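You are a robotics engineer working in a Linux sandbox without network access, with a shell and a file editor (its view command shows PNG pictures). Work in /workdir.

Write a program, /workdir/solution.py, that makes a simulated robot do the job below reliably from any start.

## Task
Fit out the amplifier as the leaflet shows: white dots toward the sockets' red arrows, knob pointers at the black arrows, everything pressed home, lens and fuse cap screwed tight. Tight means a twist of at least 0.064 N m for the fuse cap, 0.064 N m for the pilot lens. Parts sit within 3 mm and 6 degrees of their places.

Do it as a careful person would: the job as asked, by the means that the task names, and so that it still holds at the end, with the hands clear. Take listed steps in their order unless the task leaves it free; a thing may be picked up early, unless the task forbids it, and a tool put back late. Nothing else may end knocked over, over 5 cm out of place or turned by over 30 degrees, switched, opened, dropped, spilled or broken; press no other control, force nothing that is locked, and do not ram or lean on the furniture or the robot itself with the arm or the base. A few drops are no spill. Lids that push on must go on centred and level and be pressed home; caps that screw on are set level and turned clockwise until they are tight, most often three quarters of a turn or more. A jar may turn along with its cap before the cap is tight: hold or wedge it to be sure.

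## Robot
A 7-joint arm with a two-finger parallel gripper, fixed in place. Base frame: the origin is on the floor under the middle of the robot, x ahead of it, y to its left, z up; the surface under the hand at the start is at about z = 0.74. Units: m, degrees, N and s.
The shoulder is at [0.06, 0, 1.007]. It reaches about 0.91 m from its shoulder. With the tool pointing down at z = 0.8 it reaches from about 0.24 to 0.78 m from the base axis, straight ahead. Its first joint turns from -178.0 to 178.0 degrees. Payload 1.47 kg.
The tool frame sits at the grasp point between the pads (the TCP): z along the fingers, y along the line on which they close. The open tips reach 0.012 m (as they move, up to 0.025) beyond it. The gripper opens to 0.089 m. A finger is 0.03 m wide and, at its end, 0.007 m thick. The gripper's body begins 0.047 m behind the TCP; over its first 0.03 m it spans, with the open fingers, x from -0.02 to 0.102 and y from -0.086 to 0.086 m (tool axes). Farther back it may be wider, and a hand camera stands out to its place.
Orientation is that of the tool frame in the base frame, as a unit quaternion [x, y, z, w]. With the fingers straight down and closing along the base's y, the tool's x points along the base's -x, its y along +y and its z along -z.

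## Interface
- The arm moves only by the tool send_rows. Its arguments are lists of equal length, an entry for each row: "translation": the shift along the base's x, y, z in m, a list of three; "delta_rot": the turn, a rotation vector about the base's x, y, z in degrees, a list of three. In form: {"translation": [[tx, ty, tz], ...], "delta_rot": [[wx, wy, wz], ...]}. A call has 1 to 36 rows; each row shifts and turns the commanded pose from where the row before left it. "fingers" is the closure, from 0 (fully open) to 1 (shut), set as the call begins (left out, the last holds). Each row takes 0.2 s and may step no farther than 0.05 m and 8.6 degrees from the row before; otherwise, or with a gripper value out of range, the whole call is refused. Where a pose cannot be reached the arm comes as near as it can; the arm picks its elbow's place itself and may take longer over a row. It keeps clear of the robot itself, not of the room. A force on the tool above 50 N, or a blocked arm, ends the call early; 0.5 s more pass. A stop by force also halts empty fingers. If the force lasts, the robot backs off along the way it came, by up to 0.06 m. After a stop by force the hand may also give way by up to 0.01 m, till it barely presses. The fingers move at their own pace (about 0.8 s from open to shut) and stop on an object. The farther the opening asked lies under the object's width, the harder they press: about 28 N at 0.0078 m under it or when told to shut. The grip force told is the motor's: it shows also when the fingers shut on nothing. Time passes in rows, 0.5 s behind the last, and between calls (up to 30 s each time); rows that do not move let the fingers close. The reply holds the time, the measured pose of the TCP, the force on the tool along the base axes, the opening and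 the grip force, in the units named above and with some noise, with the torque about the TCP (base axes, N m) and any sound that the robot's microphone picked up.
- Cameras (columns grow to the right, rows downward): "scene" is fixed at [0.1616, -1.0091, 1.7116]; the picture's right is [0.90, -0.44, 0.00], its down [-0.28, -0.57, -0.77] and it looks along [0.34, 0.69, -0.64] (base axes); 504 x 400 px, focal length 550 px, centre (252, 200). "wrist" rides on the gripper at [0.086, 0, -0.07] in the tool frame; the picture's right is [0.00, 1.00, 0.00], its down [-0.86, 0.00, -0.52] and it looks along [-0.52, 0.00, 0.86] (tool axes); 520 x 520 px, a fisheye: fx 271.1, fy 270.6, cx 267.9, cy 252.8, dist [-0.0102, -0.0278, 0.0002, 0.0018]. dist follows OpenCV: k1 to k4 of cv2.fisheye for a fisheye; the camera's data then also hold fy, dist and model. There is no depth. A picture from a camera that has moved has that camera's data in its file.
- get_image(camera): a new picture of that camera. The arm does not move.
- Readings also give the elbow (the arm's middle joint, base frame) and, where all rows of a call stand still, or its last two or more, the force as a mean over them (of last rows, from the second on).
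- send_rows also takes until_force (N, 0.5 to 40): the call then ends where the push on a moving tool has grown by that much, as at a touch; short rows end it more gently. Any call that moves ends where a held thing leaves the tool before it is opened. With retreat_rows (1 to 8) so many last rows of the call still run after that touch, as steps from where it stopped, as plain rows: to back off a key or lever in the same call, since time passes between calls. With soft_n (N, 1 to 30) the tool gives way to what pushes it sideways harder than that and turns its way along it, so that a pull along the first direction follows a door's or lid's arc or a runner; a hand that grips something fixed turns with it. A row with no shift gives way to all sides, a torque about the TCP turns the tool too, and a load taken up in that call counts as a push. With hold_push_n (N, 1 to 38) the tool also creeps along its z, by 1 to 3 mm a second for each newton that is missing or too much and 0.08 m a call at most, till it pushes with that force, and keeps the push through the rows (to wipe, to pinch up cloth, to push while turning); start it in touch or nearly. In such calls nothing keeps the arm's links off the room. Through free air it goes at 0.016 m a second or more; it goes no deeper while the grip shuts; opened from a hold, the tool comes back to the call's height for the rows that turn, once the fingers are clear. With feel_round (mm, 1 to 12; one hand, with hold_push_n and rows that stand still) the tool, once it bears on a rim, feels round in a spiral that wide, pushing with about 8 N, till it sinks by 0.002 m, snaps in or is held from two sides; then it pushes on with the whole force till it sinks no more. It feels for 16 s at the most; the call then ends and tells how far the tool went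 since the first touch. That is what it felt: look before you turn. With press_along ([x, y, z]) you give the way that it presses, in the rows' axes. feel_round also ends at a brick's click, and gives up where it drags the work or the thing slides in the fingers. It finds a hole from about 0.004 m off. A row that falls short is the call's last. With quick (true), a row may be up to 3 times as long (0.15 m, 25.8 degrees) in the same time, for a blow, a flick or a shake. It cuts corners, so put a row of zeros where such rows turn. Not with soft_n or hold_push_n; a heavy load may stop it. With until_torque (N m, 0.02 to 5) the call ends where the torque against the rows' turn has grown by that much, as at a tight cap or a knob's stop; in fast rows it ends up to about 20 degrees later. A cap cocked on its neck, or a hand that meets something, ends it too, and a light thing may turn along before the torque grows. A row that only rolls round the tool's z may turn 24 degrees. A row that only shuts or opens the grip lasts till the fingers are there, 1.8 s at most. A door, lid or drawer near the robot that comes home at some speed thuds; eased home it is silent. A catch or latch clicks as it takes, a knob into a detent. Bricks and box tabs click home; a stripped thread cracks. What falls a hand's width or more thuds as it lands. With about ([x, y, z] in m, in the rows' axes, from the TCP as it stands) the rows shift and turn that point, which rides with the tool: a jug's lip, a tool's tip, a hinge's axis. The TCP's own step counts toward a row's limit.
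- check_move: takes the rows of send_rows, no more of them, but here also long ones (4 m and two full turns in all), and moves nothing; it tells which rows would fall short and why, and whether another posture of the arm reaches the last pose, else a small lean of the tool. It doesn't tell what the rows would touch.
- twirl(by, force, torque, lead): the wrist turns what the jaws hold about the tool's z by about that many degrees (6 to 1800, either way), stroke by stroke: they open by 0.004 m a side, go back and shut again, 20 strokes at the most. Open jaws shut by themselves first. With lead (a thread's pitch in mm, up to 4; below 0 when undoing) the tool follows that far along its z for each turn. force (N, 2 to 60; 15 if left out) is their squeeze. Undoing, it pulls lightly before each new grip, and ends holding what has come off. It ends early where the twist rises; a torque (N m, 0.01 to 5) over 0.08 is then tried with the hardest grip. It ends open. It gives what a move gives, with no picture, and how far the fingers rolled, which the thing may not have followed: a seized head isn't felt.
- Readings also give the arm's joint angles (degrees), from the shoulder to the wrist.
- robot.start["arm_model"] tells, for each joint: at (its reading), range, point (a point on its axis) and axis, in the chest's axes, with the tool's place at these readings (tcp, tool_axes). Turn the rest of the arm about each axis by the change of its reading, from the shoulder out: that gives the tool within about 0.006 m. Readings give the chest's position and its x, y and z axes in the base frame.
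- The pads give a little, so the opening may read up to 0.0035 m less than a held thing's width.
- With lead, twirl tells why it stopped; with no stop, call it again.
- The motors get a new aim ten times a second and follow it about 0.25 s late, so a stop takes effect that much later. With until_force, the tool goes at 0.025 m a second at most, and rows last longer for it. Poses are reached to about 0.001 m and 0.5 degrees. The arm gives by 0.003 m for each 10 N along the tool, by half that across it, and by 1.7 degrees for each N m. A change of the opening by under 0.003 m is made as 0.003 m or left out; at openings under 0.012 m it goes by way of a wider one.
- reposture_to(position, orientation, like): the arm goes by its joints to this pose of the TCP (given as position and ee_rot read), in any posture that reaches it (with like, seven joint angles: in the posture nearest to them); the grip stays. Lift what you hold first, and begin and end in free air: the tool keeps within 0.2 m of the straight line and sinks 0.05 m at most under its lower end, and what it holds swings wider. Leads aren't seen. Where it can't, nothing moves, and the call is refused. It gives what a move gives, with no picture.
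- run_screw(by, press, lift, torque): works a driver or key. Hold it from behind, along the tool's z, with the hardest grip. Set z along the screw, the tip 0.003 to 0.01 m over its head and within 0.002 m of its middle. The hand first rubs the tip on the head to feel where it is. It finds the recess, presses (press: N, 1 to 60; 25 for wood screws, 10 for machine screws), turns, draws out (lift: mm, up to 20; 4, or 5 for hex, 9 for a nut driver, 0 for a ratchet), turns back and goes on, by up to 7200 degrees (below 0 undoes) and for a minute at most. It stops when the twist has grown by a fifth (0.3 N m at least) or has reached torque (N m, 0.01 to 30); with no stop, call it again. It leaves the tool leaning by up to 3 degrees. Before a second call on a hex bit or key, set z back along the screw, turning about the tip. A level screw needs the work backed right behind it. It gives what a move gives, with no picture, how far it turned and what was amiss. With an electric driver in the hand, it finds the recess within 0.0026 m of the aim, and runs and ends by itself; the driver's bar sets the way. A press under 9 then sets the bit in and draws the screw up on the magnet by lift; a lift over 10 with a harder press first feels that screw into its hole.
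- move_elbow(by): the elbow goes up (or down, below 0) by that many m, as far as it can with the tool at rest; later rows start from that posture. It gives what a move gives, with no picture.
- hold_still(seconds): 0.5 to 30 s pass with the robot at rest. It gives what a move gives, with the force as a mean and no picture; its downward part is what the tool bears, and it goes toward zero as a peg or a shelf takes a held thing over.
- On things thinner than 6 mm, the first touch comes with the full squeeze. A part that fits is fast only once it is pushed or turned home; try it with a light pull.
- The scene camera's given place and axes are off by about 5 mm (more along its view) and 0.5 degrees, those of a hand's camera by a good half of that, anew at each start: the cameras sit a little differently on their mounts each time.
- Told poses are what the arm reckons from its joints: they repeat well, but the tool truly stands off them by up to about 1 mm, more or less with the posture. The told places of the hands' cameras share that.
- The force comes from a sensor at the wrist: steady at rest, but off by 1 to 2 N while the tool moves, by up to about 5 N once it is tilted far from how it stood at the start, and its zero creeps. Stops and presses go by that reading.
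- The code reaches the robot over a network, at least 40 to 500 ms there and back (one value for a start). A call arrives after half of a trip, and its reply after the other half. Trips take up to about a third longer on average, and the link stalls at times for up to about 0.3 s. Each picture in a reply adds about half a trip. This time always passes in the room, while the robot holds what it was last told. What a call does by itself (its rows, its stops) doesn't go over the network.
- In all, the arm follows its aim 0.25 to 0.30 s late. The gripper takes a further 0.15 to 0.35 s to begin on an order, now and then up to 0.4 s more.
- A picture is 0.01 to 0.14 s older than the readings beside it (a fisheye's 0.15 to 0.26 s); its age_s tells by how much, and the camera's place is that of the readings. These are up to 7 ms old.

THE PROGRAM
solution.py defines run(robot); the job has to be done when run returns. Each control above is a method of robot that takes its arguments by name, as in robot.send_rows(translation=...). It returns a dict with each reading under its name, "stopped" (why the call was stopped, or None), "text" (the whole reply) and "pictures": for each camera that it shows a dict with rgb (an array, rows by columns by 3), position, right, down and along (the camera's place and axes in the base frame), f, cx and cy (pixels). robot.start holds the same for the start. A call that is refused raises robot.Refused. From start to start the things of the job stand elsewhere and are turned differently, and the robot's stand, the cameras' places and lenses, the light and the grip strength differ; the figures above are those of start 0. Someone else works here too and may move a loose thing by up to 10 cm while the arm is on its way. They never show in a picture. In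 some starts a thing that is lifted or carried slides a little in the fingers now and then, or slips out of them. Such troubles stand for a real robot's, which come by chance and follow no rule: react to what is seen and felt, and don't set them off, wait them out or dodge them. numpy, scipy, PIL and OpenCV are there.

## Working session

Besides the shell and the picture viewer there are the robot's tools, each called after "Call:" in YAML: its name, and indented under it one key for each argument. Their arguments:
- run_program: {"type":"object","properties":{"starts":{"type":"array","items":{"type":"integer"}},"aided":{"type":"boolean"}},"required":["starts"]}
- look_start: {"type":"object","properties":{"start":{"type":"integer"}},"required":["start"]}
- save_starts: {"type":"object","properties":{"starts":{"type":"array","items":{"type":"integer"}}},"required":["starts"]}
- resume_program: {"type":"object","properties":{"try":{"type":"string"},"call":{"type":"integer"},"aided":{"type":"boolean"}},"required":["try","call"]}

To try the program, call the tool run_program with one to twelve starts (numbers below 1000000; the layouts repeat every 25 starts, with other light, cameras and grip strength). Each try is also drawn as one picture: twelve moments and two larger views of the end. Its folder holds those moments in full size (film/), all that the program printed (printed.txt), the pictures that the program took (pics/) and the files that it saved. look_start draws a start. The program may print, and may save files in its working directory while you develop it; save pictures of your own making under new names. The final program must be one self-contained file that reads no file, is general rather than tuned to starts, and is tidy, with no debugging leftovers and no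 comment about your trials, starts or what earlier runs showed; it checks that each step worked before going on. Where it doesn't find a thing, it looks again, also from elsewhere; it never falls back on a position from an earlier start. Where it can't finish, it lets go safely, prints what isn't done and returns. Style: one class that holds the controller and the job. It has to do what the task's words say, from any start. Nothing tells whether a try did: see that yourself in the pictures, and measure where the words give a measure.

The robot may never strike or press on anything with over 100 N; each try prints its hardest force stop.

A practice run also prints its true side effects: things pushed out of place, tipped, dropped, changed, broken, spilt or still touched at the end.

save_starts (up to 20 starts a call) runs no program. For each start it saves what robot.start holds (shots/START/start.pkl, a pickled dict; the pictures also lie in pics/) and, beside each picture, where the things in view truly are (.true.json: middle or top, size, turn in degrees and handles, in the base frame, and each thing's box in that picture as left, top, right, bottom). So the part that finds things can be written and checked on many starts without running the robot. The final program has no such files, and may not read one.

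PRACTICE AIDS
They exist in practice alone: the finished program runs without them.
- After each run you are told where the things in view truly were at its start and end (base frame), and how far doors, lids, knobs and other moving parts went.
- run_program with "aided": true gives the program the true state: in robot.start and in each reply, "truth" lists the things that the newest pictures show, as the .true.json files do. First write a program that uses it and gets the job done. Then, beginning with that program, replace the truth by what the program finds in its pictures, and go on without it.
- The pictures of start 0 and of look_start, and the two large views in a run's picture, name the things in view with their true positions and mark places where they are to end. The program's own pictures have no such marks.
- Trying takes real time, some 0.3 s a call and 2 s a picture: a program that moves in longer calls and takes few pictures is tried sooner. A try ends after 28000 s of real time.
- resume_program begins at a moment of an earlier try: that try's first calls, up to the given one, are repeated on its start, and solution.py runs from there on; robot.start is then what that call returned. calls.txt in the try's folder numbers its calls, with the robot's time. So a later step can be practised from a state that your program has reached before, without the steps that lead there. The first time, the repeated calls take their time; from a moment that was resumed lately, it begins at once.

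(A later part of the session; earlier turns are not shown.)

```bash
cd /workdir && cat src/00_head.py src/10_util.py src/30_control.py
```

```text
"""Fits out the valve amplifier kit, step by step as its leaflet shows.

Lengths are in mm and angles in degrees; a pose is a 4 x 4 matrix in the robot's base frame.
The kit's own frame lies under the middle of the chassis, with x to its back and y to its left.
A part's own frame lies at its foot, with z along its axis.
"""
from types import SimpleNamespace

import cv2
import numpy as np
from scipy.optimize import least_squares
from scipy.spatial.transform import Rotation

X, Y, Z = np.eye(3)
STANDOFF = 50.0  # how far back the hand waits before it closes in on a part
MARGIN = 3.0  # the room that is left round the gripper's body, unless a part can't be taken so
# Where in the hand camera's picture a target may lie, as directions in the tool's axes.
WIDE_AIMS = ((-0.3, 0, 1), (0.1, 0, 1), (-0.25, 0.55, 1), (-0.25, -0.55, 1))
# Where to try for a hole: so far along the pads and across them.
PROBES = [(1.7, 0), (-1.7, 0), (0, 1.4), (0, -1.4), (3.4, 0), (-3.4, 0), (1.7, 1.4), (-1.7, -1.4), (1.7, -1.4),
          (-1.7, 1.4), (5.1, 0), (-5.1, 0), (6.8, 0), (-6.8, 0)]
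TIGHT, FIRM = 0.095, 0.125  # twists in N m: the least that counts as tight, and that at which a stroke ends
LEAD = 1.5  # how far the lens and the fuse cap sink in a turn
HOP = 3.0  # the forfeit for laying a part down and taking it anew


# ---------------------------------------------------------------------------------- geometry

def unit(v):
    v = np.asarray(v, float)
    return v / (np.linalg.norm(v, axis=-1, keepdims=True) + 1e-12)


def pose(p=(0, 0, 0), rot=np.eye(3)):
    p, rot = np.asarray(p, float), np.asarray(rot, float)
    out = np.zeros(np.broadcast_shapes(p.shape[:-1], rot.shape[:-2]) + (4, 4))
    out[..., :3, :3], out[..., :3, 3], out[..., 3, 3] = rot, p, 1
    return out


def turn(axis, degrees=1.0):
    """The pose, or poses, of a turn about an axis through the origin."""
    vector = np.asarray(axis, float) * np.asarray(degrees, float)[..., None]
    rot = Rotation.from_rotvec(vector.reshape(-1, 3), degrees=True).as_matrix()
    return pose(rot=rot.reshape(vector.shape + (3,)))


def along(p, axis, side=X):
    """The pose at p with its z along the axis and its x as near to the side as can be."""
    z = unit(axis)
    y = unit(np.cross(z, np.asarray(side) + 1e-6 * np.array([1, 2, 3])))
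    return pose(p, np.stack(np.broadcast_arrays(np.cross(y, z), y, z), -1))


def apply(frame, points):
    points = np.asarray(points, float)
    if points.ndim == 1:
        return frame[..., :3, :3] @ points + frame[..., :3, 3]
    return points @ np.swapaxes(frame[..., :3, :3], -1, -2) + frame[..., None, :3, 3]


def invert(frame):
    rot = np.swapaxes(frame[..., :3, :3], -1, -2)
    return pose(-(rot @ frame[..., :3, 3:])[..., 0], rot)


def heading(v):
    return np.degrees(np.arctan2(v[..., 1], v[..., 0]))


def level(degrees):
    a = np.radians(degrees)
    return np.stack([np.cos(a), np.sin(a), np.zeros_like(a)], -1)


def lean(v):
    return np.degrees(np.arccos(np.clip(unit(v)[..., 2], -1, 1)))


def wrap(degrees):
    return (degrees + 180) % 360 - 180


def grid(*axes):
    return [a.ravel() for a in np.meshgrid(*[np.asarray(a, float) for a in axes], indexing="ij")]


def box(x0, x1, y0, y1, z0, z1):
    """A solid is a pose and its half sizes: three for a box, radius and half length for a cylinder."""
    return pose(((x0 + x1) / 2, (y0 + y1) / 2, (z0 + z1) / 2)), np.array([x1 - x0, y1 - y0, z1 - z0]) / 2


def cylinder(x, y, radius, z0, z1):
    return pose((x, y, (z0 + z1) / 2)), np.array([radius, (z1 - z0) / 2])


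def placed(frame, solids):
    return [(frame @ at, half) for at, half in solids]


def distance(points, solids, limit=30.0):
    """Signed distance of points (..., 3) from the nearest solid, up to the limit."""
    flat = points.reshape(-1, 3).astype(np.float32)
    out = np.full(len(flat), limit, np.float32)
    low, high = flat.min(0, initial=np.inf), flat.max(0, initial=-np.inf)
    for at, half in solids:
        reach = np.abs(at[:3, :3]) @ (half if len(half) == 3 else half[[0, 0, 1]]) + limit
        a, b = at[:3, 3] - reach, at[:3, 3] + reach
        if (a > high).any() or (b < low).any():
            continue
        near = np.flatnonzero((flat[:, 2] < b[2]) & (flat[:, 0] > a[0]) & (flat[:, 0] < b[0])
                              & (flat[:, 1] > a[1]) & (flat[:, 1] < b[1]))
        local = ((flat[near] - at[:3, 3]) @ at[:3, :3]).T
        if len(half) == 2:
            local = np.stack([np.hypot(local[0], local[1]), local[2]])
        over = np.abs(local) - half[:, None]
        gap = np.sqrt((np.maximum(over, 0) ** 2).sum(0)) + np.minimum(over.max(0), 0)
        out[near] = np.minimum(out[near], gap)
    return out.reshape(points.shape[:-1])


def clearance(frames, balls, solids, limit=20.0):
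    """The least gap between the solids and balls (x, y, z, radius) that ride on each of the frames."""
    gaps = distance(apply(frames, balls[:, :3]), solids, limit + balls[:, 3].max()) - balls[:, 3]
    return np.minimum(gaps.min(-1), limit)


# ---------------------------------------------------------------------------------- the arm

LINKS = np.array([[0, 0, 0], [0, 0, 293], [52.5, 0, 0], [-77.5, 0, 342.5], [0, 0, 0], [-76, 0, 97], [0, 0, 149.8]])
JOINT_LOW = np.array([-170, -110, -170, 29, -168, -90, -168])
JOINT_HIGH = np.array([170, 112, 170, 175, 168, 160, 168])
HALF_TURN = turn(Z, 180)


def forward(shoulder, joints):
    """The tool's pose and the places of the seven joints."""
    frame, places = pose(shoulder), []
    for i, link in enumerate(LINKS):
        frame = frame @ turn(Y if i % 2 else Z, joints[..., i])
        places.append(frame[..., :3, 3])
        frame = frame @ pose(link)
    return frame @ HALF_TURN, np.stack(places, -2)


def arm_plane(shoulder, tools, roll):
    """For given angles of the last joint: the first, second and fourth joint and the wrist's axis."""
    c, s = np.cos(roll)[..., None], np.sin(roll)[..., None]
    x, y, z, p = (tools[..., :3, i] for i in range(4))
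    wrist = p - shoulder - (LINKS[5, 2] + LINKS[6, 2]) * z - LINKS[5, 0] * (s * y - c * x)
    upper, fore = 1j * LINKS[2, 0] + LINKS[1, 2], 1j * LINKS[3, 0] + LINKS[3, 2]
    goal = 1j * np.hypot(wrist[..., 0], wrist[..., 1]) + wrist[..., 2]
    bend = (abs(goal) ** 2 - abs(upper) ** 2 - abs(fore) ** 2) / (2 * abs(upper) * abs(fore))
    elbow = np.arccos(np.clip(bend, -1, 1)) + np.angle(upper / fore)
    pitch = np.angle(goal / (upper + fore * np.exp(1j * elbow)))
    swing = np.arctan2(wrist[..., 1], wrist[..., 0])
    axis = -s * x - c * y
    ahead = axis[..., 0] * np.cos(swing) + axis[..., 1] * np.sin(swing)
    return swing, pitch, elbow, axis, ahead * np.sin(pitch + elbow) + axis[..., 2] * np.cos(pitch + elbow)


def inverse(shoulder, tools):
    """All postures with the elbow up that reach the tool poses, and the pose that each belongs to."""
    rolls = np.radians(np.linspace(JOINT_LOW[6], JOINT_HIGH[6], 29))
    skew = arm_plane(shoulder, tools[:, None], rolls)[4]
    which, step = np.nonzero(skew[:, :-1] * skew[:, 1:] <= 0)
    tools, low, high, sign = tools[which], rolls[step], rolls[step + 1], np.sign(skew[which, step])
    for _ in range(12):
        roll = (low + high) / 2
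        swing, pitch, elbow, axis, skew = arm_plane(shoulder, tools, roll)
        low, high = np.where(skew * sign > 0, roll, low), np.where(skew * sign > 0, high, roll)
    fore = (turn(Z, np.degrees(swing)) @ turn(Y, np.degrees(pitch + elbow)))[:, :3, :3]
    axis, z = np.einsum("nij,ni->nj", fore, axis), np.einsum("nij,ni->nj", fore, tools[:, :3, 2])
    twist = np.arctan2(-axis[:, 0], axis[:, 1])
    nod = np.arctan2(z[:, 0] * np.cos(twist) + z[:, 1] * np.sin(twist), z[:, 2])
    joints = np.degrees(np.stack([swing, pitch, 0 * swing, elbow, twist, nod, roll], -1))
    good = ((joints > JOINT_LOW) & (joints < JOINT_HIGH)).all(1) & (np.abs(joints[:, 5]) > 14)
    return joints[good], which[good]


def arm_balls(places):
    """Centres and radii of balls that cover the arm from its elbow to its flange."""
    fore = [places[..., 3, :] + t * (places[..., 5, :] - places[..., 3, :]) for t in np.linspace(0, 1, 6)]
    wrist = [places[..., 5, :] + t * (places[..., 6, :] - places[..., 5, :]) for t in (0.3, 0.6)]
    return np.stack(fore + wrist, -2), np.array([85, 90, 85, 80, 80, 80, 75, 60])


def fingertips(opening):
    """How far the tips reach beyond the grasp point."""
    return np.sqrt(55 ** 2 - (opening / 2 - 9) ** 2) - 30.3


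def hand_balls(opening):
    """Balls (x, y, z, radius) in the tool frame that cover the fingers, the gripper and the camera."""
    inner, tip = opening / 2, fingertips(opening)
    crank = np.arcsin((inner - 9) / 55) + 0.42
    finger = [(x, inner + 3.5, tip - back, 3.5) for x in (-12, -4, 4, 12) for back in (3, 10)]
    finger += [(x, inner + 3.5, tip - back, 3.5) for x in (-12, 12) for back in (17, 24, 32)]
    finger += [(x, inner + 7.5, tip - back, 6.5) for x in (-3, 3) for back in (15, 25, 35)]
    finger += [(x, inner + 10, tip - 44, 8) for x in (-8, 8)]
    finger += [(0, inner + 18, tip - 49, 10), (0, inner + 26, tip - 59, 10)]
    finger += [(0, 35 + length * np.sin(crank), length * np.cos(crank) - 90.7, 9.5) for length in (22, 36, 50)]
    body = [(x, y, -56, 11) for x in (-14, 14) for y in (-39, -20, 0, 20, 39)]
    body += [(0, y, z, r) for y in (-28, 0, 28) for z, r in ((-74, 27), (-97, 30))]
    body += [(0, y, -122, 36) for y in (-12, 12)] + [(0, 0, -150, 43), (0, 0, -178, 56), (0, -44, -158, 12)]
    body += [(x, y, z, 11) for x, z in ((-33, -88), (-46, -88), (-46, -106)) for y in (-8, 8)]
    body += [(90, 0, -80, 22), (68, 0, -105, 12), (52, 0, -120, 12)]
    return np.array(finger + [(x, -y, z, r) for x, y, z, r in finger] + body)


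# ---------------------------------------------------------------------------------- pictures

def project(view, points):
    """Pixel columns and rows of points in a view."""
    local = (points - view.pose[:3, 3]) @ view.pose[:3, :3]
    x, y, z = local[..., 0], local[..., 1], local[..., 2]
    if view.dist is None:
        scale = 1 / np.maximum(z, 1e-3)
    else:
        r = np.hypot(x, y) + 1e-9
        t = np.minimum(np.arctan2(r, z), 1.6)
        k, t2 = view.dist, t * t
        scale = t * (1 + t2 * (k[0] + t2 * (k[1] + t2 * (k[2] + t2 * k[3])))) / r
    return np.stack([view.fx * x * scale + view.cx, view.fy * y * scale + view.cy], -1)


def sample(image, pixels):
    """An image's values at pixels (..., 2); zero outside of it."""
    count = pixels.size // 2
    flat = np.zeros((-(-count // 1024) * 1024, 2), np.float32)
    flat[:count] = pixels.reshape(-1, 2)
    values = cv2.remap(image, flat.reshape(-1, 1024, 2), None, cv2.INTER_LINEAR)
    return values.reshape(len(flat), -1)[:count].reshape(pixels.shape[:-1] + image.shape[2:])


def plan_view(frame, half_x, half_y, step):
    """A raster of points in a frame's x-y plane, with rows along x and columns along y."""
    x, y = np.meshgrid(np.arange(-half_x, half_x + 1e-6, step), np.arange(-half_y, half_y + 1e-6, step), indexing="ij")
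    return apply(frame, np.stack([x, y, 0 * x], -1))


def pixel_rays(view, step):
    """The directions in which every step-th pixel of a view looks."""
    rows, columns = np.mgrid[:view.rgb.shape[0]:step, :view.rgb.shape[1]:step] + (step - 1) / 2
    x, y = (columns - view.cx) / view.fx, (rows - view.cy) / view.fy
    r = np.hypot(x, y) + 1e-9
    t = np.arctan(r) if view.dist is None else r
    for _ in range(0 if view.dist is None else 5):
        t = r / (1 + np.polyval([*view.dist[::-1], 0], t * t))
    return np.stack([x / r * np.sin(t), y / r * np.sin(t), np.cos(t)], -1) @ view.pose[:3, :3].T


def enlarge(image, view):
    """An image brought to the size of a view's picture."""
    return cv2.resize(image, view.rgb.shape[1::-1], interpolation=cv2.INTER_NEAREST)


def cast(origin, rays, solids):
    """How far each ray goes till it meets a solid, and which one that is."""
    flat = rays.reshape(-1, 3).astype(np.float32)
    depth, which = np.full(len(flat), 5000, np.float32), np.full(len(flat), -1)
    for index, (at, half) in enumerate(solids):
        offset, size = at[:3, 3] - origin, np.linalg.norm(half)
        span = np.linalg.norm(offset)
        near = np.flatnonzero(flat @ offset >= (np.sqrt(span ** 2 - size ** 2) if span > size else -span))
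        o, d = -offset @ at[:3, :3], flat[near] @ at[:3, :3] + 1e-9
        faces = 3 if len(half) == 3 else 1
        walls = [(side * half[-faces:] - o[-faces:]) / d[:, -faces:] for side in (-1, 1)]
        enter, leave = np.minimum(*walls).max(1), np.maximum(*walls).min(1)
        if len(half) == 2:
            a, b = (d[:, :2] ** 2).sum(1), d[:, :2] @ o[:2]
            root = np.sqrt(np.maximum(b * b - a * (o[:2] @ o[:2] - half[0] ** 2), 0))
            enter, leave = np.maximum(enter, (-b - root) / a), np.minimum(leave, (root - b) / a)
        hit = (enter < leave) & (enter > 0) & (enter < depth[near])
        depth[near[hit]], which[near[hit]] = enter[hit], index
    return depth.reshape(rays.shape[:-1]), which.reshape(rays.shape[:-1])



class AmplifierJob:
    """The controller and the job.

    A part has a kind and a pose (at; None while it is lost), and remembers the nudges, holds and doubts spent on it.
    A hop takes a part from one pose to another in one hold. A view is a picture with its camera's data.
    Whatever goes wrong raises a RuntimeError; the step in hand is then tried anew.
    """

    def __init__(self, robot):
        self.robot = robot
        self.troubles = (RuntimeError, ValueError, robot.Refused)
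        self.reading = robot.start
        self.shoulder = 1000 * np.array(robot.start["chest position"]) + [60, 0, 0]
        self.aim = self.tool()  # the commanded pose
        self.opening = self.width()
        self.mount = invert(self.tool()) @ self.camera_pose(robot.start["pictures"]["wrist"])
        self.eye = np.eye(4)  # the correction to the hand camera's told pose
        self.white = np.full(3, 180.0)  # the table's colour in this light
        self.bench = self.amp = None  # the kit's frame for the board, and for the chassis, which stands loose on it
        self.bare = np.zeros((0, 3))  # free places on the table
        self.parts = [SimpleNamespace(kind=kind, at=None, last=None, quality=0.0, fitted=False,
                                      nudges=[], failed=[], doubts=[]) for kind in KINDS for _ in range(kind.count)]
        self.hop = self.held = self.in_hand = self.held_width = None
        self.load = np.zeros((0, 4))  # balls in the tool frame that cover the held part
        self.heard = set()
        self.margin = MARGIN

    # ------------------------------------------------------------------------------ readings and moves

    def tool(self):
        return pose(1000 * np.array(self.reading["position"]), Rotation.from_quat(self.reading["ee_rot"]).as_matrix())

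    def joints(self):
        return np.array(self.reading["joint angles"], float)

    def width(self):
        return 1000 * self.reading["grip_width"]

    def note(self, reading):
        """Keeps a reply and the sounds in it; tells whether its call was stopped on the way."""
        self.reading = reading
        for line in reading["text"].splitlines():
            if line.startswith("heard"):
                self.heard.update(sound for sound in ("snap", "pop") if sound in line)
        return bool(reading["stopped"])

    def rest(self, seconds=0.5):
        self.note(self.robot.hold_still(seconds=seconds))
        return np.array(self.reading["force"])

    def move(self, goal, step=20.0, still=0, **options):
        """Goes straight to the goal; tells whether the call was stopped on the way."""
        shift = (goal - self.aim)[:3, 3]
        rotation = Rotation.from_matrix(goal[:3, :3] @ self.aim[:3, :3].T).as_rotvec(degrees=True)
        count = int(np.clip(np.ceil(max(np.linalg.norm(shift) / step, np.linalg.norm(rotation) / 6)), 1, 36 - still))
        shares = np.minimum(np.arange(1, count + still + 1) / count, 1)
        path = pose(self.aim[:3, 3] + np.outer(shares, shift), turn(rotation, shares)[:, :3, :3] @ self.aim[:3, :3])
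        return self.follow(path, **options)

    def follow(self, path, **options):
        """Goes through a list of poses, one to a row; tells whether the call was stopped on the way."""
        shifts, turns, aim = [], [], self.aim
        for goal in path:
            shifts.append(np.round((goal - aim)[:3, 3], 1))
            turns.append(np.round(Rotation.from_matrix(goal[:3, :3] @ aim[:3, :3].T).as_rotvec(degrees=True), 1))
            aim = pose(aim[:3, 3] + shifts[-1], turn(turns[-1])[:3, :3] @ aim[:3, :3])
        stopped = self.note(self.robot.send_rows(
            translation=np.round(np.array(shifts) / 1000, 4).tolist(), delta_rot=np.array(turns).tolist(), **options))
        self.aim = self.tool() if stopped or "hold_push_n" in options else aim
        return stopped

    def shift(self, by, **options):
        return self.move(pose(by) @ self.aim, **options)

    def grip(self, opening):
        opening = float(np.clip(opening, 0, 89))
        self.move(self.aim, fingers=1 - opening / 89)
        self.opening = max(opening, min(self.width(), 89))

    # ------------------------------------------------------------------------------ planning

    def part_solids(self, *without):
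        return [solid for part in self.parts if part.at is not None and not any(part is other for other in without)
                for solid in placed(part.at, part.kind.solids)]

    def solids(self, *without):
        """Everything that the arm could hit."""
        fixed = placed(self.bench, GROUND + HOLDERS + SURROUNDINGS) + placed(self.amp, CHASSIS + FITTINGS)
        return fixed + self.part_solids(*without)

    def arm_gap(self, joints, solids, limit=20.0):
        centres, radii = arm_balls(forward(self.shoulder, joints)[1])
        return np.minimum((distance(centres, solids, limit + radii.max()) - radii).min(-1), limit)

    def postures(self, tools, solids):
        """For each tool pose the handiest posture that keeps the arm clear, and how unhandy it is."""
        joints, which = inverse(self.shoulder, tools)
        best, effort = np.zeros((len(tools), 7)), np.full(len(tools), np.inf)
        if len(joints):
            slack = np.minimum(joints - JOINT_LOW, JOINT_HIGH - joints)
            cost = (np.abs(joints - self.joints()).max(1) / 300 + (joints[:, 4] / 100) ** 2 + (joints[:, 5] < 0)
                    + np.maximum(1 - slack / 15, 0).sum(1) + np.maximum(1 - np.abs(joints[:, 5]) / 35, 0) * 2)
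            cost[self.arm_gap(joints, solids) < 3] = np.inf
            order = np.argsort(-cost)
            best[which[order]], effort[which[order]] = joints[order], cost[order]
        return best, effort

    def path_gap(self, start, end, solids):
        """The gaps along a move by the joints; where the upper arm rises, it may lag behind the other joints."""
        span = np.abs(end - start).max()
        shares = np.linspace(0, 1, int(span / 1.5) + 3)[:, None]
        lags = np.reshape([0, 22 / (span + 25)] if end[1] < start[1] - 1 else [0], (-1, 1, 1))
        steps = start + (end - start) * np.clip(shares * (1 + lags) - lags * np.eye(7)[1], 0, 1)
        tools, balls = forward(self.shoulder, steps)[0], np.vstack([hand_balls(self.opening), self.load])
        return np.minimum(clearance(tools, balls, solids), self.arm_gap(steps, solids)).min(0)

    def exits(self, joints):
        """Ways up from a posture, by the upper arm or first with the tool alone: a forfeit and the postures."""
        tool, rise = forward(self.shoulder, joints)[0], np.eye(7)[1]
        ways = [(0, [])] + [(lift, [joints - lift * rise]) for lift in (5, 10, 16, 24, 36)]
        for other in inverse(self.shoulder, np.array([pose(70 * Z) @ tool, tool @ pose(-70 * Z)]))[0]:
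            if np.abs(other - joints).max() < 35:
                ways += [(20, [other])] + [(25 + lift, [other, other - lift * rise]) for lift in (10, 24)]
        return ways

    def route(self, goal, solids):
        """Postures that lead to the goal clear of the solids, low ones before high ones; None if there are none."""
        start, best, arrivals = self.joints(), (-np.inf, None), self.exits(goal)
        needed = min(12.0, *(self.path_gap(end, end, solids)[0] - 0.5 for end in (start, goal)))
        ways = [(max(a, b) + 0.3 * (a + b), up + down[::-1] + [goal])
                for a, up in self.exits(start) for b, down in arrivals]
        for _, stops in sorted(ways, key=lambda way: way[0]):
            gaps = np.concatenate([self.path_gap(a, b, solids) for a, b in zip([start] + stops, stops)])
            wanted = np.minimum(19.0, needed + np.minimum(np.arange(len(gaps)), np.arange(len(gaps))[::-1]))
            margin = (gaps - wanted).min()
            if margin >= 0:
                return stops
            if margin > best[0] and gaps.min() > min(needed, 2.0):
                best = margin, stops
        return best[1]

    def swing(self, goal, depth=0):
        """One move by the joints, in halves where it would stray from the straight line; tells whether it was made."""
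        start = self.joints()
        path = forward(self.shoulder, np.linspace(start, goal, 15))[0]
        points = path[:, :3, 3]
        direct = (np.linalg.norm(points - np.linspace(points[0], points[-1], 15), axis=1).max() < 120
                  and points[:, 2].min() > points[[0, -1], 2].min() - 30)
        if direct or depth > 2:
            try:
                stopped = self.note(self.robot.reposture_to(
                    position=(points[-1] / 1000).tolist(), like=goal.tolist(),
                    orientation=Rotation.from_matrix(path[-1, :3, :3]).as_quat().tolist()))
            except self.robot.Refused:
                if depth > 2:
                    return False
            else:
                self.aim = self.tool() if stopped else path[-1]
                if stopped:
                    raise RuntimeError(f"a move was stopped: {self.reading['stopped']}")
                return True
        return self.swing((start + goal) / 2, depth + 1) and self.swing(goal, depth + 1)

    def travel(self, goal, solids):
        """Goes to a posture; where it finds no way, it lifts the hand and tries again."""
        if self.path_gap(goal, goal, solids)[0] < -3:
            raise RuntimeError("there is no room for the hand")
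        for _ in range(3):
            stops = self.route(goal, solids)
            if stops and all(self.swing(stop) for stop in stops):
                return
            self.shift(45 * Z, step=5, until_force=10)
        raise RuntimeError("no clear way for the arm")
```

```bash
cd /workdir && cat src/60_plan.py
```

```text
    # ------------------------------------------------------------------------------ planning holds

    def ease(self, tools, opening, solids):
        """How awkward it is to bring the open hand to each of the tool poses and away again; inf where it can't."""
        shape, tools = tools.shape[:-2], tools.reshape(-1, 4, 4)
        slant, balls = lean(-tools[:, :3, 2]), hand_balls(opening)
        cost, live = np.full(len(tools), np.inf), np.flatnonzero(slant < 78)
        joints = np.zeros((len(tools), 7))
        joints[live], cost[live] = self.postures(tools[live], solids)
        gap, body = np.full(len(tools), 5.0), np.outer(balls[:, 2] < -30, (0, 0, 0, 1))
        for back, up in ((0, 0), (12, 0), (28, 0), (STANDOFF, 0), (0, 18), (0, 45)):
            live = np.flatnonzero(np.isfinite(cost))
            if len(live) == 0:
                break
            frames = pose(up * Z) @ tools[live] @ pose(-back * Z)
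            margin = MARGIN if back == STANDOFF else self.margin
            gap[live] = np.minimum(gap[live], clearance(frames, balls + margin * body, solids, 5.0))
            cost[gap < 0.8] = np.inf
            if back + up > 40:
                others, which = inverse(self.shoulder, frames)
                cost[np.setdiff1d(live, live[which[np.abs(others - joints[live[which]]).max(1) < 35]])] = np.inf
        return (cost + (slant / 60) ** 2 + 0.12 * (5 - gap) ** 2).reshape(shape)

    def posture(self, tool, near):
        """The posture for a tool pose that is nearest to another."""
        joints = inverse(self.shoulder, tool[None])[0]
        apart = np.abs(joints - near).max(1)
        if not (apart < 50).any():
            raise RuntimeError("a place is out of the arm's reach")
        return joints[apart.argmin()]

    def approach(self, tool, standoff, solids, opening=None):
        """Sets the fingers, and goes to the standoff pose in a posture from which the tool pose is easily reached."""
        joints, cost = self.postures(tool[None], solids)
        if not np.isfinite(cost[0]):
            raise RuntimeError("a place is out of the arm's reach")
        if opening is not None and abs(opening - self.opening) > 1:
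            if clearance(self.aim, hand_balls(opening), solids) < 5:
                self.shift(35 * Z, step=10, until_force=10)
            self.grip(opening)
        self.travel(self.posture(standoff, joints[0]), solids)

    def table_spots(self, part, count):
        """Handy places on the bare table."""
        solids = [solid for solid in self.solids(part) if solid[1][0] < 1000]
        room = distance(self.bare + 10 * Z, solids, 90)
        reach = np.linalg.norm((self.bare - self.shoulder)[:, :2], axis=1)
        way = np.linalg.norm(self.bare - self.amp[:3, 3] - PLATE * Z, axis=1)
        order, chosen = np.argsort(np.abs(reach - 470) + way / 3 - room), []
        for spot in self.bare[order[room[order] > 20 + part.kind.height / 2]]:
            if len(chosen) < count and all(np.linalg.norm(spot - other) > 130 for other in chosen):
                chosen.append(spot)
        if not chosen:
            raise RuntimeError("there is no bare place on the table")
        return pose(chosen)

    @staticmethod
    def forfeits(part, grips):
        """What each hold forfeits, and more where one like it has gone wrong with this part."""
        return grips.forfeits + sum(1.5 * (grips.holds[:, :3, 2] @ hold[:3, 2] > 0.99) for hold in part.failed)

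    def ease_of(self, grips, poses, solids):
        """The ease of every hold on a part in each of the poses."""
        return self.ease(poses[:, None] @ grips.holds, grips.opening, solids)

    @staticmethod
    def make_hop(part, grips, hold, cost, start, end, **more):
        return SimpleNamespace(part=part, hold=grips.holds[hold], width=grips.widths[hold], opening=grips.opening,
                               cost=cost, start=start, end=end, **more)

    def rests(self, part):
        return (self.table_spots(part, 3)[:, None] @ part.kind.rests).reshape(-1, 4, 4)

    def plan_hop(self, part, goals, surcharges, solids):
        """The next hop that brings a part toward any of the goals, by way of the table where one hold won't do."""
        grips = part.kind.usual
        starts, rests, forfeits = part.at @ grips.rolls, self.rests(part), self.forfeits(part, grips)
        take, put, lay = (self.ease_of(grips, poses, solids) for poses in (starts, goals, rests))
        ends = put = put + surcharges
        for _ in range(2):
            onward = (lay + ends.min(0) + forfeits).min(1) + HOP
            ends = np.vstack([put, lay + onward[:, None]])
        total = take.min(0) + ends.min(0) + forfeits
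        hold = total.argmin()
        end = ends[:, hold].argmin()
        return self.make_hop(part, grips, hold, total[hold], starts[take[:, hold].argmin()],
                             np.concatenate([goals, rests])[end], final=end < len(goals))

    def plan_escape(self, part, solids):
        """The hop that brings a part out of a tight place onto the bare table, in a spare hold."""
        for grips in part.kind.spares:
            starts, rests = part.at @ grips.rolls, self.rests(part)
            take, lay = (self.ease_of(grips, poses, solids) for poses in (starts, rests))
            total = take.min(0) + lay.min(0) + self.forfeits(part, grips)
            hold = total.argmin()
            if np.isfinite(total[hold]):
                break
        start, end = starts[take[:, hold].argmin()], rests[lay[:, hold].argmin()]
        return self.make_hop(part, grips, hold, total[hold], start, end, final=False)

    def plan_screw(self, part, goal, solids):
        """The hop that sets a standing cap on its thread with room to turn it, and the angle of a stroke."""
        grips, step = part.kind.usual, 5
        clear = clearance(grips.holds, hand_balls(grips.opening), [box(-300, 300, -300, 300, -99, 0)]) > 0.8
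        usable = np.flatnonzero(clear & (lean(-grips.holds[:, :3, 2]) < 31))  # a steeper hand spoils the torque reading
        holds, starts, ends = grips.holds[usable], part.at @ grips.rolls, goal @ turn(Z, np.arange(0, 360, step))
        take, put = (self.ease(poses[:, None] @ holds, grips.opening, solids) for poses in (starts, ends))
        joints = self.postures((ends[:, None] @ holds).reshape(-1, 4, 4), solids)[0].reshape(put.shape + (7,))
        smooth = np.where(np.abs(joints - np.roll(joints, 1, 0)).max(2) < 3 * step, 0, np.inf)
        forfeits = 2 * self.forfeits(part, grips)[usable] + lean(-holds[:, :3, 2]) / 30
        worst, totals, strokes = put, [], np.arange(step, 121, step)
        for steps, stroke in enumerate(strokes, 1):
            worst = np.maximum(worst, np.roll(put, steps, 0) + np.roll(smooth, steps - 1, 0))
            totals.append(worst + forfeits + (300 / stroke if stroke >= 25 else np.inf))
        total = np.array(totals) + take.min(0)
        stroke, roll, hold = np.unravel_index(total.argmin(), total.shape)
        return self.make_hop(part, grips, usable[hold], total.min(), starts[take[:, hold].argmin()], ends[roll],
                             final=True, least=np.min(totals), stroke=float(strokes[stroke]))

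    def plan_fit(self, part, goal, solids):
        """The hop that takes a standing part to its place, turned just so unless it is a shield."""
        kind, grips = part.kind, part.kind.usual
        starts, ends = part.at @ grips.rolls, goal @ grips.rolls
        take, put = (self.ease_of(grips, poses, solids) for poses in (starts, ends))
        put += 2 * self.forfeits(part, grips) + lean(-grips.holds[:, :3, 2]) / 15
        total = put + (take.min(0) if kind is SHIELD else take)
        roll, hold = np.unravel_index(total.argmin(), total.shape)
        start = starts[take[:, hold].argmin() if kind is SHIELD else roll]
        return self.make_hop(part, grips, hold, total.min(), start, ends[roll], final=True, least=put.min())

    def plan_nudge(self, part, solids):
        """The best way for the shut fingers to roll a lying part or push it lengthways: a tool pose and a shift."""
        kind, best = part.kind, (np.inf, None, None)
        if not kind.round or abs(part.at[2, 2]) > 0.94:
            return best[1:]
        axis, centre = unit(part.at[:3, 2] * [1, 1, 0]), middle(kind, part.at)
        crests = apply(part.at, np.outer(kind.anchors, Z)) + kind.width / 2 * Z
        options = [(True, crests - kind.width / 5 * way, 28 * way, 14 * way)
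                   for way in (np.cross(Z, axis), np.cross(axis, Z))]
        options += [(False, [centre - (kind.height / 2 + 13) * way - 5 * Z], (run + 6) * way, run * way)
                    for way in (axis, -axis) for run in (20, 45)]
        azimuth, slant, roll = grid(np.arange(0, 360, 15), (0, 15, 30, 45, 60), (0, 90, 180, 270))
        lines = -(turn(Z, azimuth + heading(centre - self.shoulder)) @ turn(Y, slant))[:, :3, 2]
        skin = apply(along(part.at[:3, 3], part.at[:3, 2], Z), kind.skin)
        upper = skin[skin[:, 2] > centre[2] - 4]
        tried = [way for place, way in part.nudges if np.linalg.norm(place - centre) < 8]
        farthest = max(np.linalg.norm(centre - self.shoulder) + 3, 840)
        for rolling, tips, shift, travel in options:
            gaps = distance(skin + 3 * Z + np.linspace(0, 1, 5)[:, None, None] * travel, solids).min(1)
            if (gaps.min() < min(gaps[0], 0) - 1 or any(way @ unit(shift) > 0.9 for way in tried)
                    or np.linalg.norm(centre + travel - self.shoulder) > farthest):
                continue
            hands = along((0, 0, 0), lines, unit(shift) if rolling else np.cross(Z, axis)) @ turn(Z, roll)
            lowest_edge = np.clip(-10 * hands[:, 2, :3], -1, 1) * [15, 7, 0]
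            hands = hands @ pose(-fingertips(0) * Z - rolling * lowest_edge)
            tools = (pose(tips)[:, None] @ hands).reshape(-1, 4, 4)
            cost = np.max([self.ease(pose(share * shift) @ tools, 0, solids) for share in (0, 0.5, 1)], 0)
            cost += np.tile(slant / 10 + np.where(roll % 180, 0.5 if rolling else np.inf, 0), len(tips))
            afterwards = self.ease_of(kind.usual, pose(travel) @ part.at @ kind.usual.rolls, solids).min()
            room = distance(upper + travel + 8 * Z, solids, 20).mean()
            total = cost.min() + min(afterwards, 12) - room
            if total < best[0]:
                best = total, tools[cost.argmin()], shift
        return best[1:]

    def stands(self, part, solids, shunned):
        """Poses, away from a shunned part, in which a part can stand in the open, and a surcharge on each hold."""
        kind, grips = part.kind, part.kind.usual
        if kind.keyed:
            places = self.bench @ pose([(x, y, BOARD + 1) for x, y in RINGS])
            column = np.array([(0, 0, z, kind.radius) for z in range(32, 130, 10)])
            places = places[clearance(places, column, self.part_solids(part)) > 3]
        else:
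            places = self.table_spots(part, 3)
        if shunned is not part:
            places = places[np.linalg.norm(places[:, :3, 3] - middle(shunned.kind, shunned.at), axis=1) > 130]
        if lean(part.at[:3, 2]) < 8:
            places = places[np.linalg.norm((places - part.at)[:, :3, 3], axis=1) > 30]
        if len(places) == 0 or kind in (GUARD, FUSE):
            return self.rests(part), 0
        goals, slant = places[:, None] @ grips.rolls, lean(-grips.holds[:, :3, 2])
        onward = self.ease(goals[:, ::3, None] @ grips.holds[slant < 1], grips.opening, solids).min(2)
        crowding = 45 - distance(places[:, :3, 3] + 25 * Z, self.part_solids(part), 45)
        surcharges = np.minimum(onward, 4).mean(1) + np.where(np.isfinite(onward).any(1), 0, 6) + crowding / 10
        goals, surcharges = goals.reshape(-1, 4, 4), np.repeat(surcharges, len(grips.rolls))
        if kind.height < 30:
            tipped = goals @ pose(Z) @ resting(kind, turn(Y, -28))
            goals, surcharges = np.concatenate([goals, tipped]), np.concatenate([surcharges, surcharges + 2])
        return goals, surcharges[:, None] + kind.keyed * slant / 45
```

```bash
cd /workdir && cat src/70_skills.py
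```

```text
    # ------------------------------------------------------------------------------ skills

    def take(self, hop):
        """Grips a part as planned and lifts it; tells whether it was still there."""
        part, kind, tool = hop.part, hop.part.kind, hop.start @ hop.hold
        standoff = tool @ pose(-STANDOFF * Z)
        self.hop, self.margin = hop, MARGIN
        self.approach(tool, standoff, self.solids(), hop.opening)
        if not self.confirm(part):
            return False
        if self.move(tool, step=5, until_force=7):
            if np.linalg.norm((self.tool() - tool)[:3, 3]) > 3.5:
                self.move(standoff)
                raise RuntimeError(f"the fingers met something on their way to the {kind.name}")
            self.shift(Z)
        self.grip(hop.width - 9)
        if abs(self.width() + 1 - hop.width) > min(4.5, hop.width / 2):
            self.grip(hop.opening)
            self.move(standoff)
            raise RuntimeError(f"the fingers missed the {kind.name}")
        self.in_hand = pose((invert(self.tool()) @ tool)[:3, 3] * [1, 0, 1]) @ invert(hop.hold)
        self.held, self.held_width, part.at = part, self.width(), None
        self.load = np.c_[apply(self.in_hand, kind.skin), np.full(len(kind.skin), 2.0)]
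        self.heard.discard("snap")
        if self.shift(40 * Z, step=5, until_force=15):
            self.check_hold()
            self.move(tool, step=2)
            self.let_go(hop.start)
            raise RuntimeError(f"the {kind.name} didn't come free")
        self.check_hold()
        return True

    def confirm(self, part):
        """Tells from the standoff whether a part still is where it was seen; it isn't doubted twice at one place."""
        view, centre, support = self.snap(), middle(part.kind, part.at), self.support(part)
        self.hide([view], part)
        here = self.refine(part.kind, part.at, [view], support, (0.5, 0.5, 0.5, 1, 1, 0), 3)[0]
        near = self.refine(part.kind, part.at, [view], support, (3, 3, 3, 3, 3, 0))[0]
        if here > max(0.15, near - 0.15) or any(np.linalg.norm(centre - place) < 4 for place in part.doubts):
            return True
        part.doubts.append(centre)
        return False

    def check_hold(self):
        """Notes where a part that has slipped out will have landed."""
        if self.width() < self.held_width - 3:
            part, at = self.held, self.tool() @ self.in_hand
            part.at = pose((self.ground(middle(part.kind, at)) - apply(at, part.kind.skin)[:, 2].min()) * Z) @ at
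            self.held, self.load = None, np.zeros((0, 4))
            raise RuntimeError(f"the {part.kind.name} slipped out of the fingers")

    def above(self, goal):
        """How far the held part is above a pose."""
        return (self.tool() @ self.in_hand - goal)[2, 3]

    def lower(self, goal, entry):
        """Carries the held part over a pose and lowers it till it touches, which it may from the entry height on."""
        tool = goal @ invert(self.in_hand)
        self.approach(tool, pose((entry + 28) * Z) @ tool, self.solids())
        self.check_hold()
        if not self.move(pose((entry + 4) * Z) @ tool, step=5, until_force=5):
            self.move(pose(-9 * Z) @ tool, step=1.2, until_force=4)
        self.check_hold()

    def probe(self, goal, lengthways, sideways):
        """Lifts the held part a little and lowers it again, so far aside of a pose; tells how high it lands."""
        tool = goal @ invert(self.in_hand)
        across, height = unit(tool[:3, 1] * [1, 1, 0]), self.above(goal)
        aside = pose(lengthways * np.cross(Z, across) + sideways * across) @ tool
        heights = np.linspace(height + 4, -6, min(int(height / 1.2) + 8, 30))
        self.follow(np.concatenate([[pose(4 * Z) @ self.aim], pose(np.outer(heights, Z)) @ aside]), until_force=4)
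        self.check_hold()
        return self.above(goal)

    def seat(self, goal, entry, rim, force=0):
        """Lowers the held part into its place; while it lands above the rim height, pushes or tries a little aside."""
        self.lower(goal, entry)
        if self.above(goal) > entry + 8:
            raise RuntimeError(f"the {self.held.kind.name} touched too early")
        for aside in [(0, 0)] + PROBES:
            if any(aside):
                self.probe(goal, *aside)
            if force and self.above(goal) > rim:
                self.push(force, self.above(goal) - rim / 2)
                self.check_hold()
            if self.above(goal) < rim:
                return
        raise RuntimeError(f"the {self.held.kind.name} didn't go into its place")

    def is_hemmed_in(self):
        """Feels whether the held part is in a hole, and hasn't gone down beside it."""
        low, way, stops = self.aim, unit(np.cross(Z, self.aim[:3, 1])), []
        for side in (1, -1):
            self.move(pose(1.5 * Z) @ low, step=1)
            stops.append(self.shift(3.5 * side * way, step=0.5, until_force=2.5))
        self.move(low, step=1)
        return all(stops)

    def let_go(self, at):
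        """Opens the fingers round the held part, which is then at that pose, and draws back."""
        part = self.held
        self.grip(self.hop.opening)
        part.at, self.held, self.load = at, None, np.zeros((0, 4))
        self.move(self.aim @ pose(-STANDOFF * Z), step=10)

    def set_down(self, at):
        """Puts the held part down: a standing valve in its ring, anything else on the ground."""
        kind = self.held.kind
        if (kind.keyed or kind in (GUARD, FUSE)) and lean(at[:3, 2]) < 1:
            self.seat(at, 13 if kind.round else 26, 6, 8 * (kind is FUSE))
        else:
            self.lower(at, 4)
        self.let_go(at)

    def lay_aside(self):
        """Puts the held part on the bare table: upright if it stands by itself, else as flat as the hand allows."""
        kind = self.held.kind
        yaw, tip, roll = grid(np.arange(0, 360, 30), (0, 10, 20, 30) + (90,) * (kind in STANDERS), (0, 180))
        turns = turn(Y, tip - 90) @ turn(Z, roll) if kind.round else turn(X, 90 - tip) @ turn(Z, roll)
        rests = self.table_spots(self.held, 3)[:, None] @ resting(kind, turn(Z, yaw) @ turns)
        cost = self.ease(rests @ invert(self.in_hand), self.hop.opening, self.solids()) + (tip < 90) * (HOP + tip / 5)
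        if not np.isfinite(cost).any():
            raise RuntimeError(f"no place to lay the {kind.name} down")
        rest = rests[np.unravel_index(cost.argmin(), cost.shape)]
        self.lower(rest, 25)
        self.let_go(rest)

    def nudge(self, part):
        """Rolls or pushes a part a little way into the open; tells whether there was a way to."""
        tool, shift = self.plan_nudge(part, self.solids(part))
        if tool is None:
            return False
        part.nudges.append((middle(part.kind, part.at), unit(shift)))
        self.approach(tool, pose(45 * Z) @ tool, self.solids(), 0)
        if not self.move(pose(8 * Z) @ tool, step=5, until_force=4):
            self.move(pose(-3 * Z) @ tool, step=0.8, until_force=2.5)
        if abs(unit(shift) @ part.at[:3, 2]) < 0.3:
            self.shift(shift, step=1.2, still=3, hold_push_n=4, press_along=[0, 0, -1])
        else:
            self.shift(shift, step=1.6, until_force=8)
            self.shift(-2 * unit(shift))
        self.shift(6 * Z, step=1)
        self.shift(40 * Z)
        return True

    def twist(self, axis, degrees, step=5.0, rise=0.0, **options):
        """Turns the hand about an upright axis."""
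        shares = np.linspace(0, 1, int(np.clip(np.ceil(abs(degrees) / step), 1, 36)) + 1)[1:]
        path = pose(axis + np.outer(rise * shares, Z)) @ turn(Z, degrees * shares) @ pose(-axis) @ self.aim
        return self.follow(path, **options)

    def torque(self, axis):
        """The torque on the tool about an upright axis."""
        force = self.rest()
        return self.reading["moment"][2] + np.cross(self.tool()[:3, 3] - axis, force)[2] / 1000

    def turned(self, start):
        """How far the hand has turned clockwise since it was at a pose."""
        return wrap(heading((start @ invert(self.aim))[:, 0]))

    def catch_thread(self, hop, entry, rim):
        """Sets the held cap on its neck and turns it till it withstands a light pull; tells where the turn began."""
        axis = hop.end[:3, 3]
        self.lower(hop.end, entry)
        for aside in [(0, 0)] + PROBES:
            if (self.probe(hop.end, *aside) if any(aside) else self.above(hop.end)) < rim:
                start = self.aim
                self.shift(-1.2 * Z)
                cocked = self.twist(axis, -min(hop.stroke, 50), step=3, until_torque=0.1)
                if not cocked and self.shift(6 * Z, step=0.5, until_force=4):
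                    return start
                self.twist(axis, self.turned(start))
        raise RuntimeError(f"the {self.held.kind.name} didn't catch its thread")

    def tighten(self, axis, start, stroke, zero):
        """One stroke on a thread, in small steps once it gets stiff, up to a firm twist; gives the last torque."""
        small_steps, torque = 0, zero
        while stroke - self.turned(start) > 1 and torque - zero < FIRM:
            left = stroke - self.turned(start)
            if small_steps:
                stopped = self.twist(axis, -min(left, 2))
            else:
                stopped = self.twist(axis, -left, step=2.5, rise=-left * LEAD / 360, until_torque=0.09)
            torque = self.torque(axis)
            small_steps = 4 if stopped or torque - zero > FIRM / 2 else max(small_steps - 1, 0)
        return torque

    def push(self, limit, depth):
        """Presses straight down till something snaps home, the force reaches the limit or the tool has sunk so deep.

        The arm gives outward under the load, so the aim leans toward the shoulder and yields to any side force.
        """
        zero, force, start = self.rest(), np.zeros(3), self.tool()
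        inward = unit((self.shoulder - start[:3, 3]) * [1, 1, 0])
        for _ in range(14):
            if force[2] > limit - 1.5 or "snap" in self.heard or (start - self.tool())[2, 3] > depth:
                break
            step = min(0.6 * (limit - force[2]), 5 if limit > 20 else 2.5)
            self.shift(step * (0.3 * inward - Z) + 0.3 * force * [1, 1, 0], step=2, still=2)
            force = self.reading["force"] - zero
        self.move(self.tool(), step=4)

    def press(self, point, force=0):
        """Touches a point from above with the shut fingertips, and presses on it with up to that force.

        Tells how far above the point the tips came to rest.
        """
        solids = [solid for solid in self.solids() if distance(point[None] - 2 * Z, [solid])[0] > 0]
        slant, roll = grid((0, 10, 20), np.arange(0, 360, 15))
        outward = unit((point - self.shoulder) * [1, 1, 0])
        tools = along(point, np.tan(np.radians(slant))[:, None] * outward - Z, level(roll)) @ pose(-fingertips(0) * Z)
        tool = tools[(self.ease(pose(6 * Z) @ tools, 0, solids) + slant).argmin()]
        self.approach(tool, pose(25 * Z) @ tool, self.solids(), 0)
        if not self.move(pose(9 * Z) @ tool, step=5, until_force=5):
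            self.move(pose(-8 * Z) @ tool, step=0.6, until_force=3)
        if force:
            self.push(force, 12)
        height = (self.tool() - tool)[2, 3]
        self.move(pose(25 * Z) @ tool, step=10)
        return height
```

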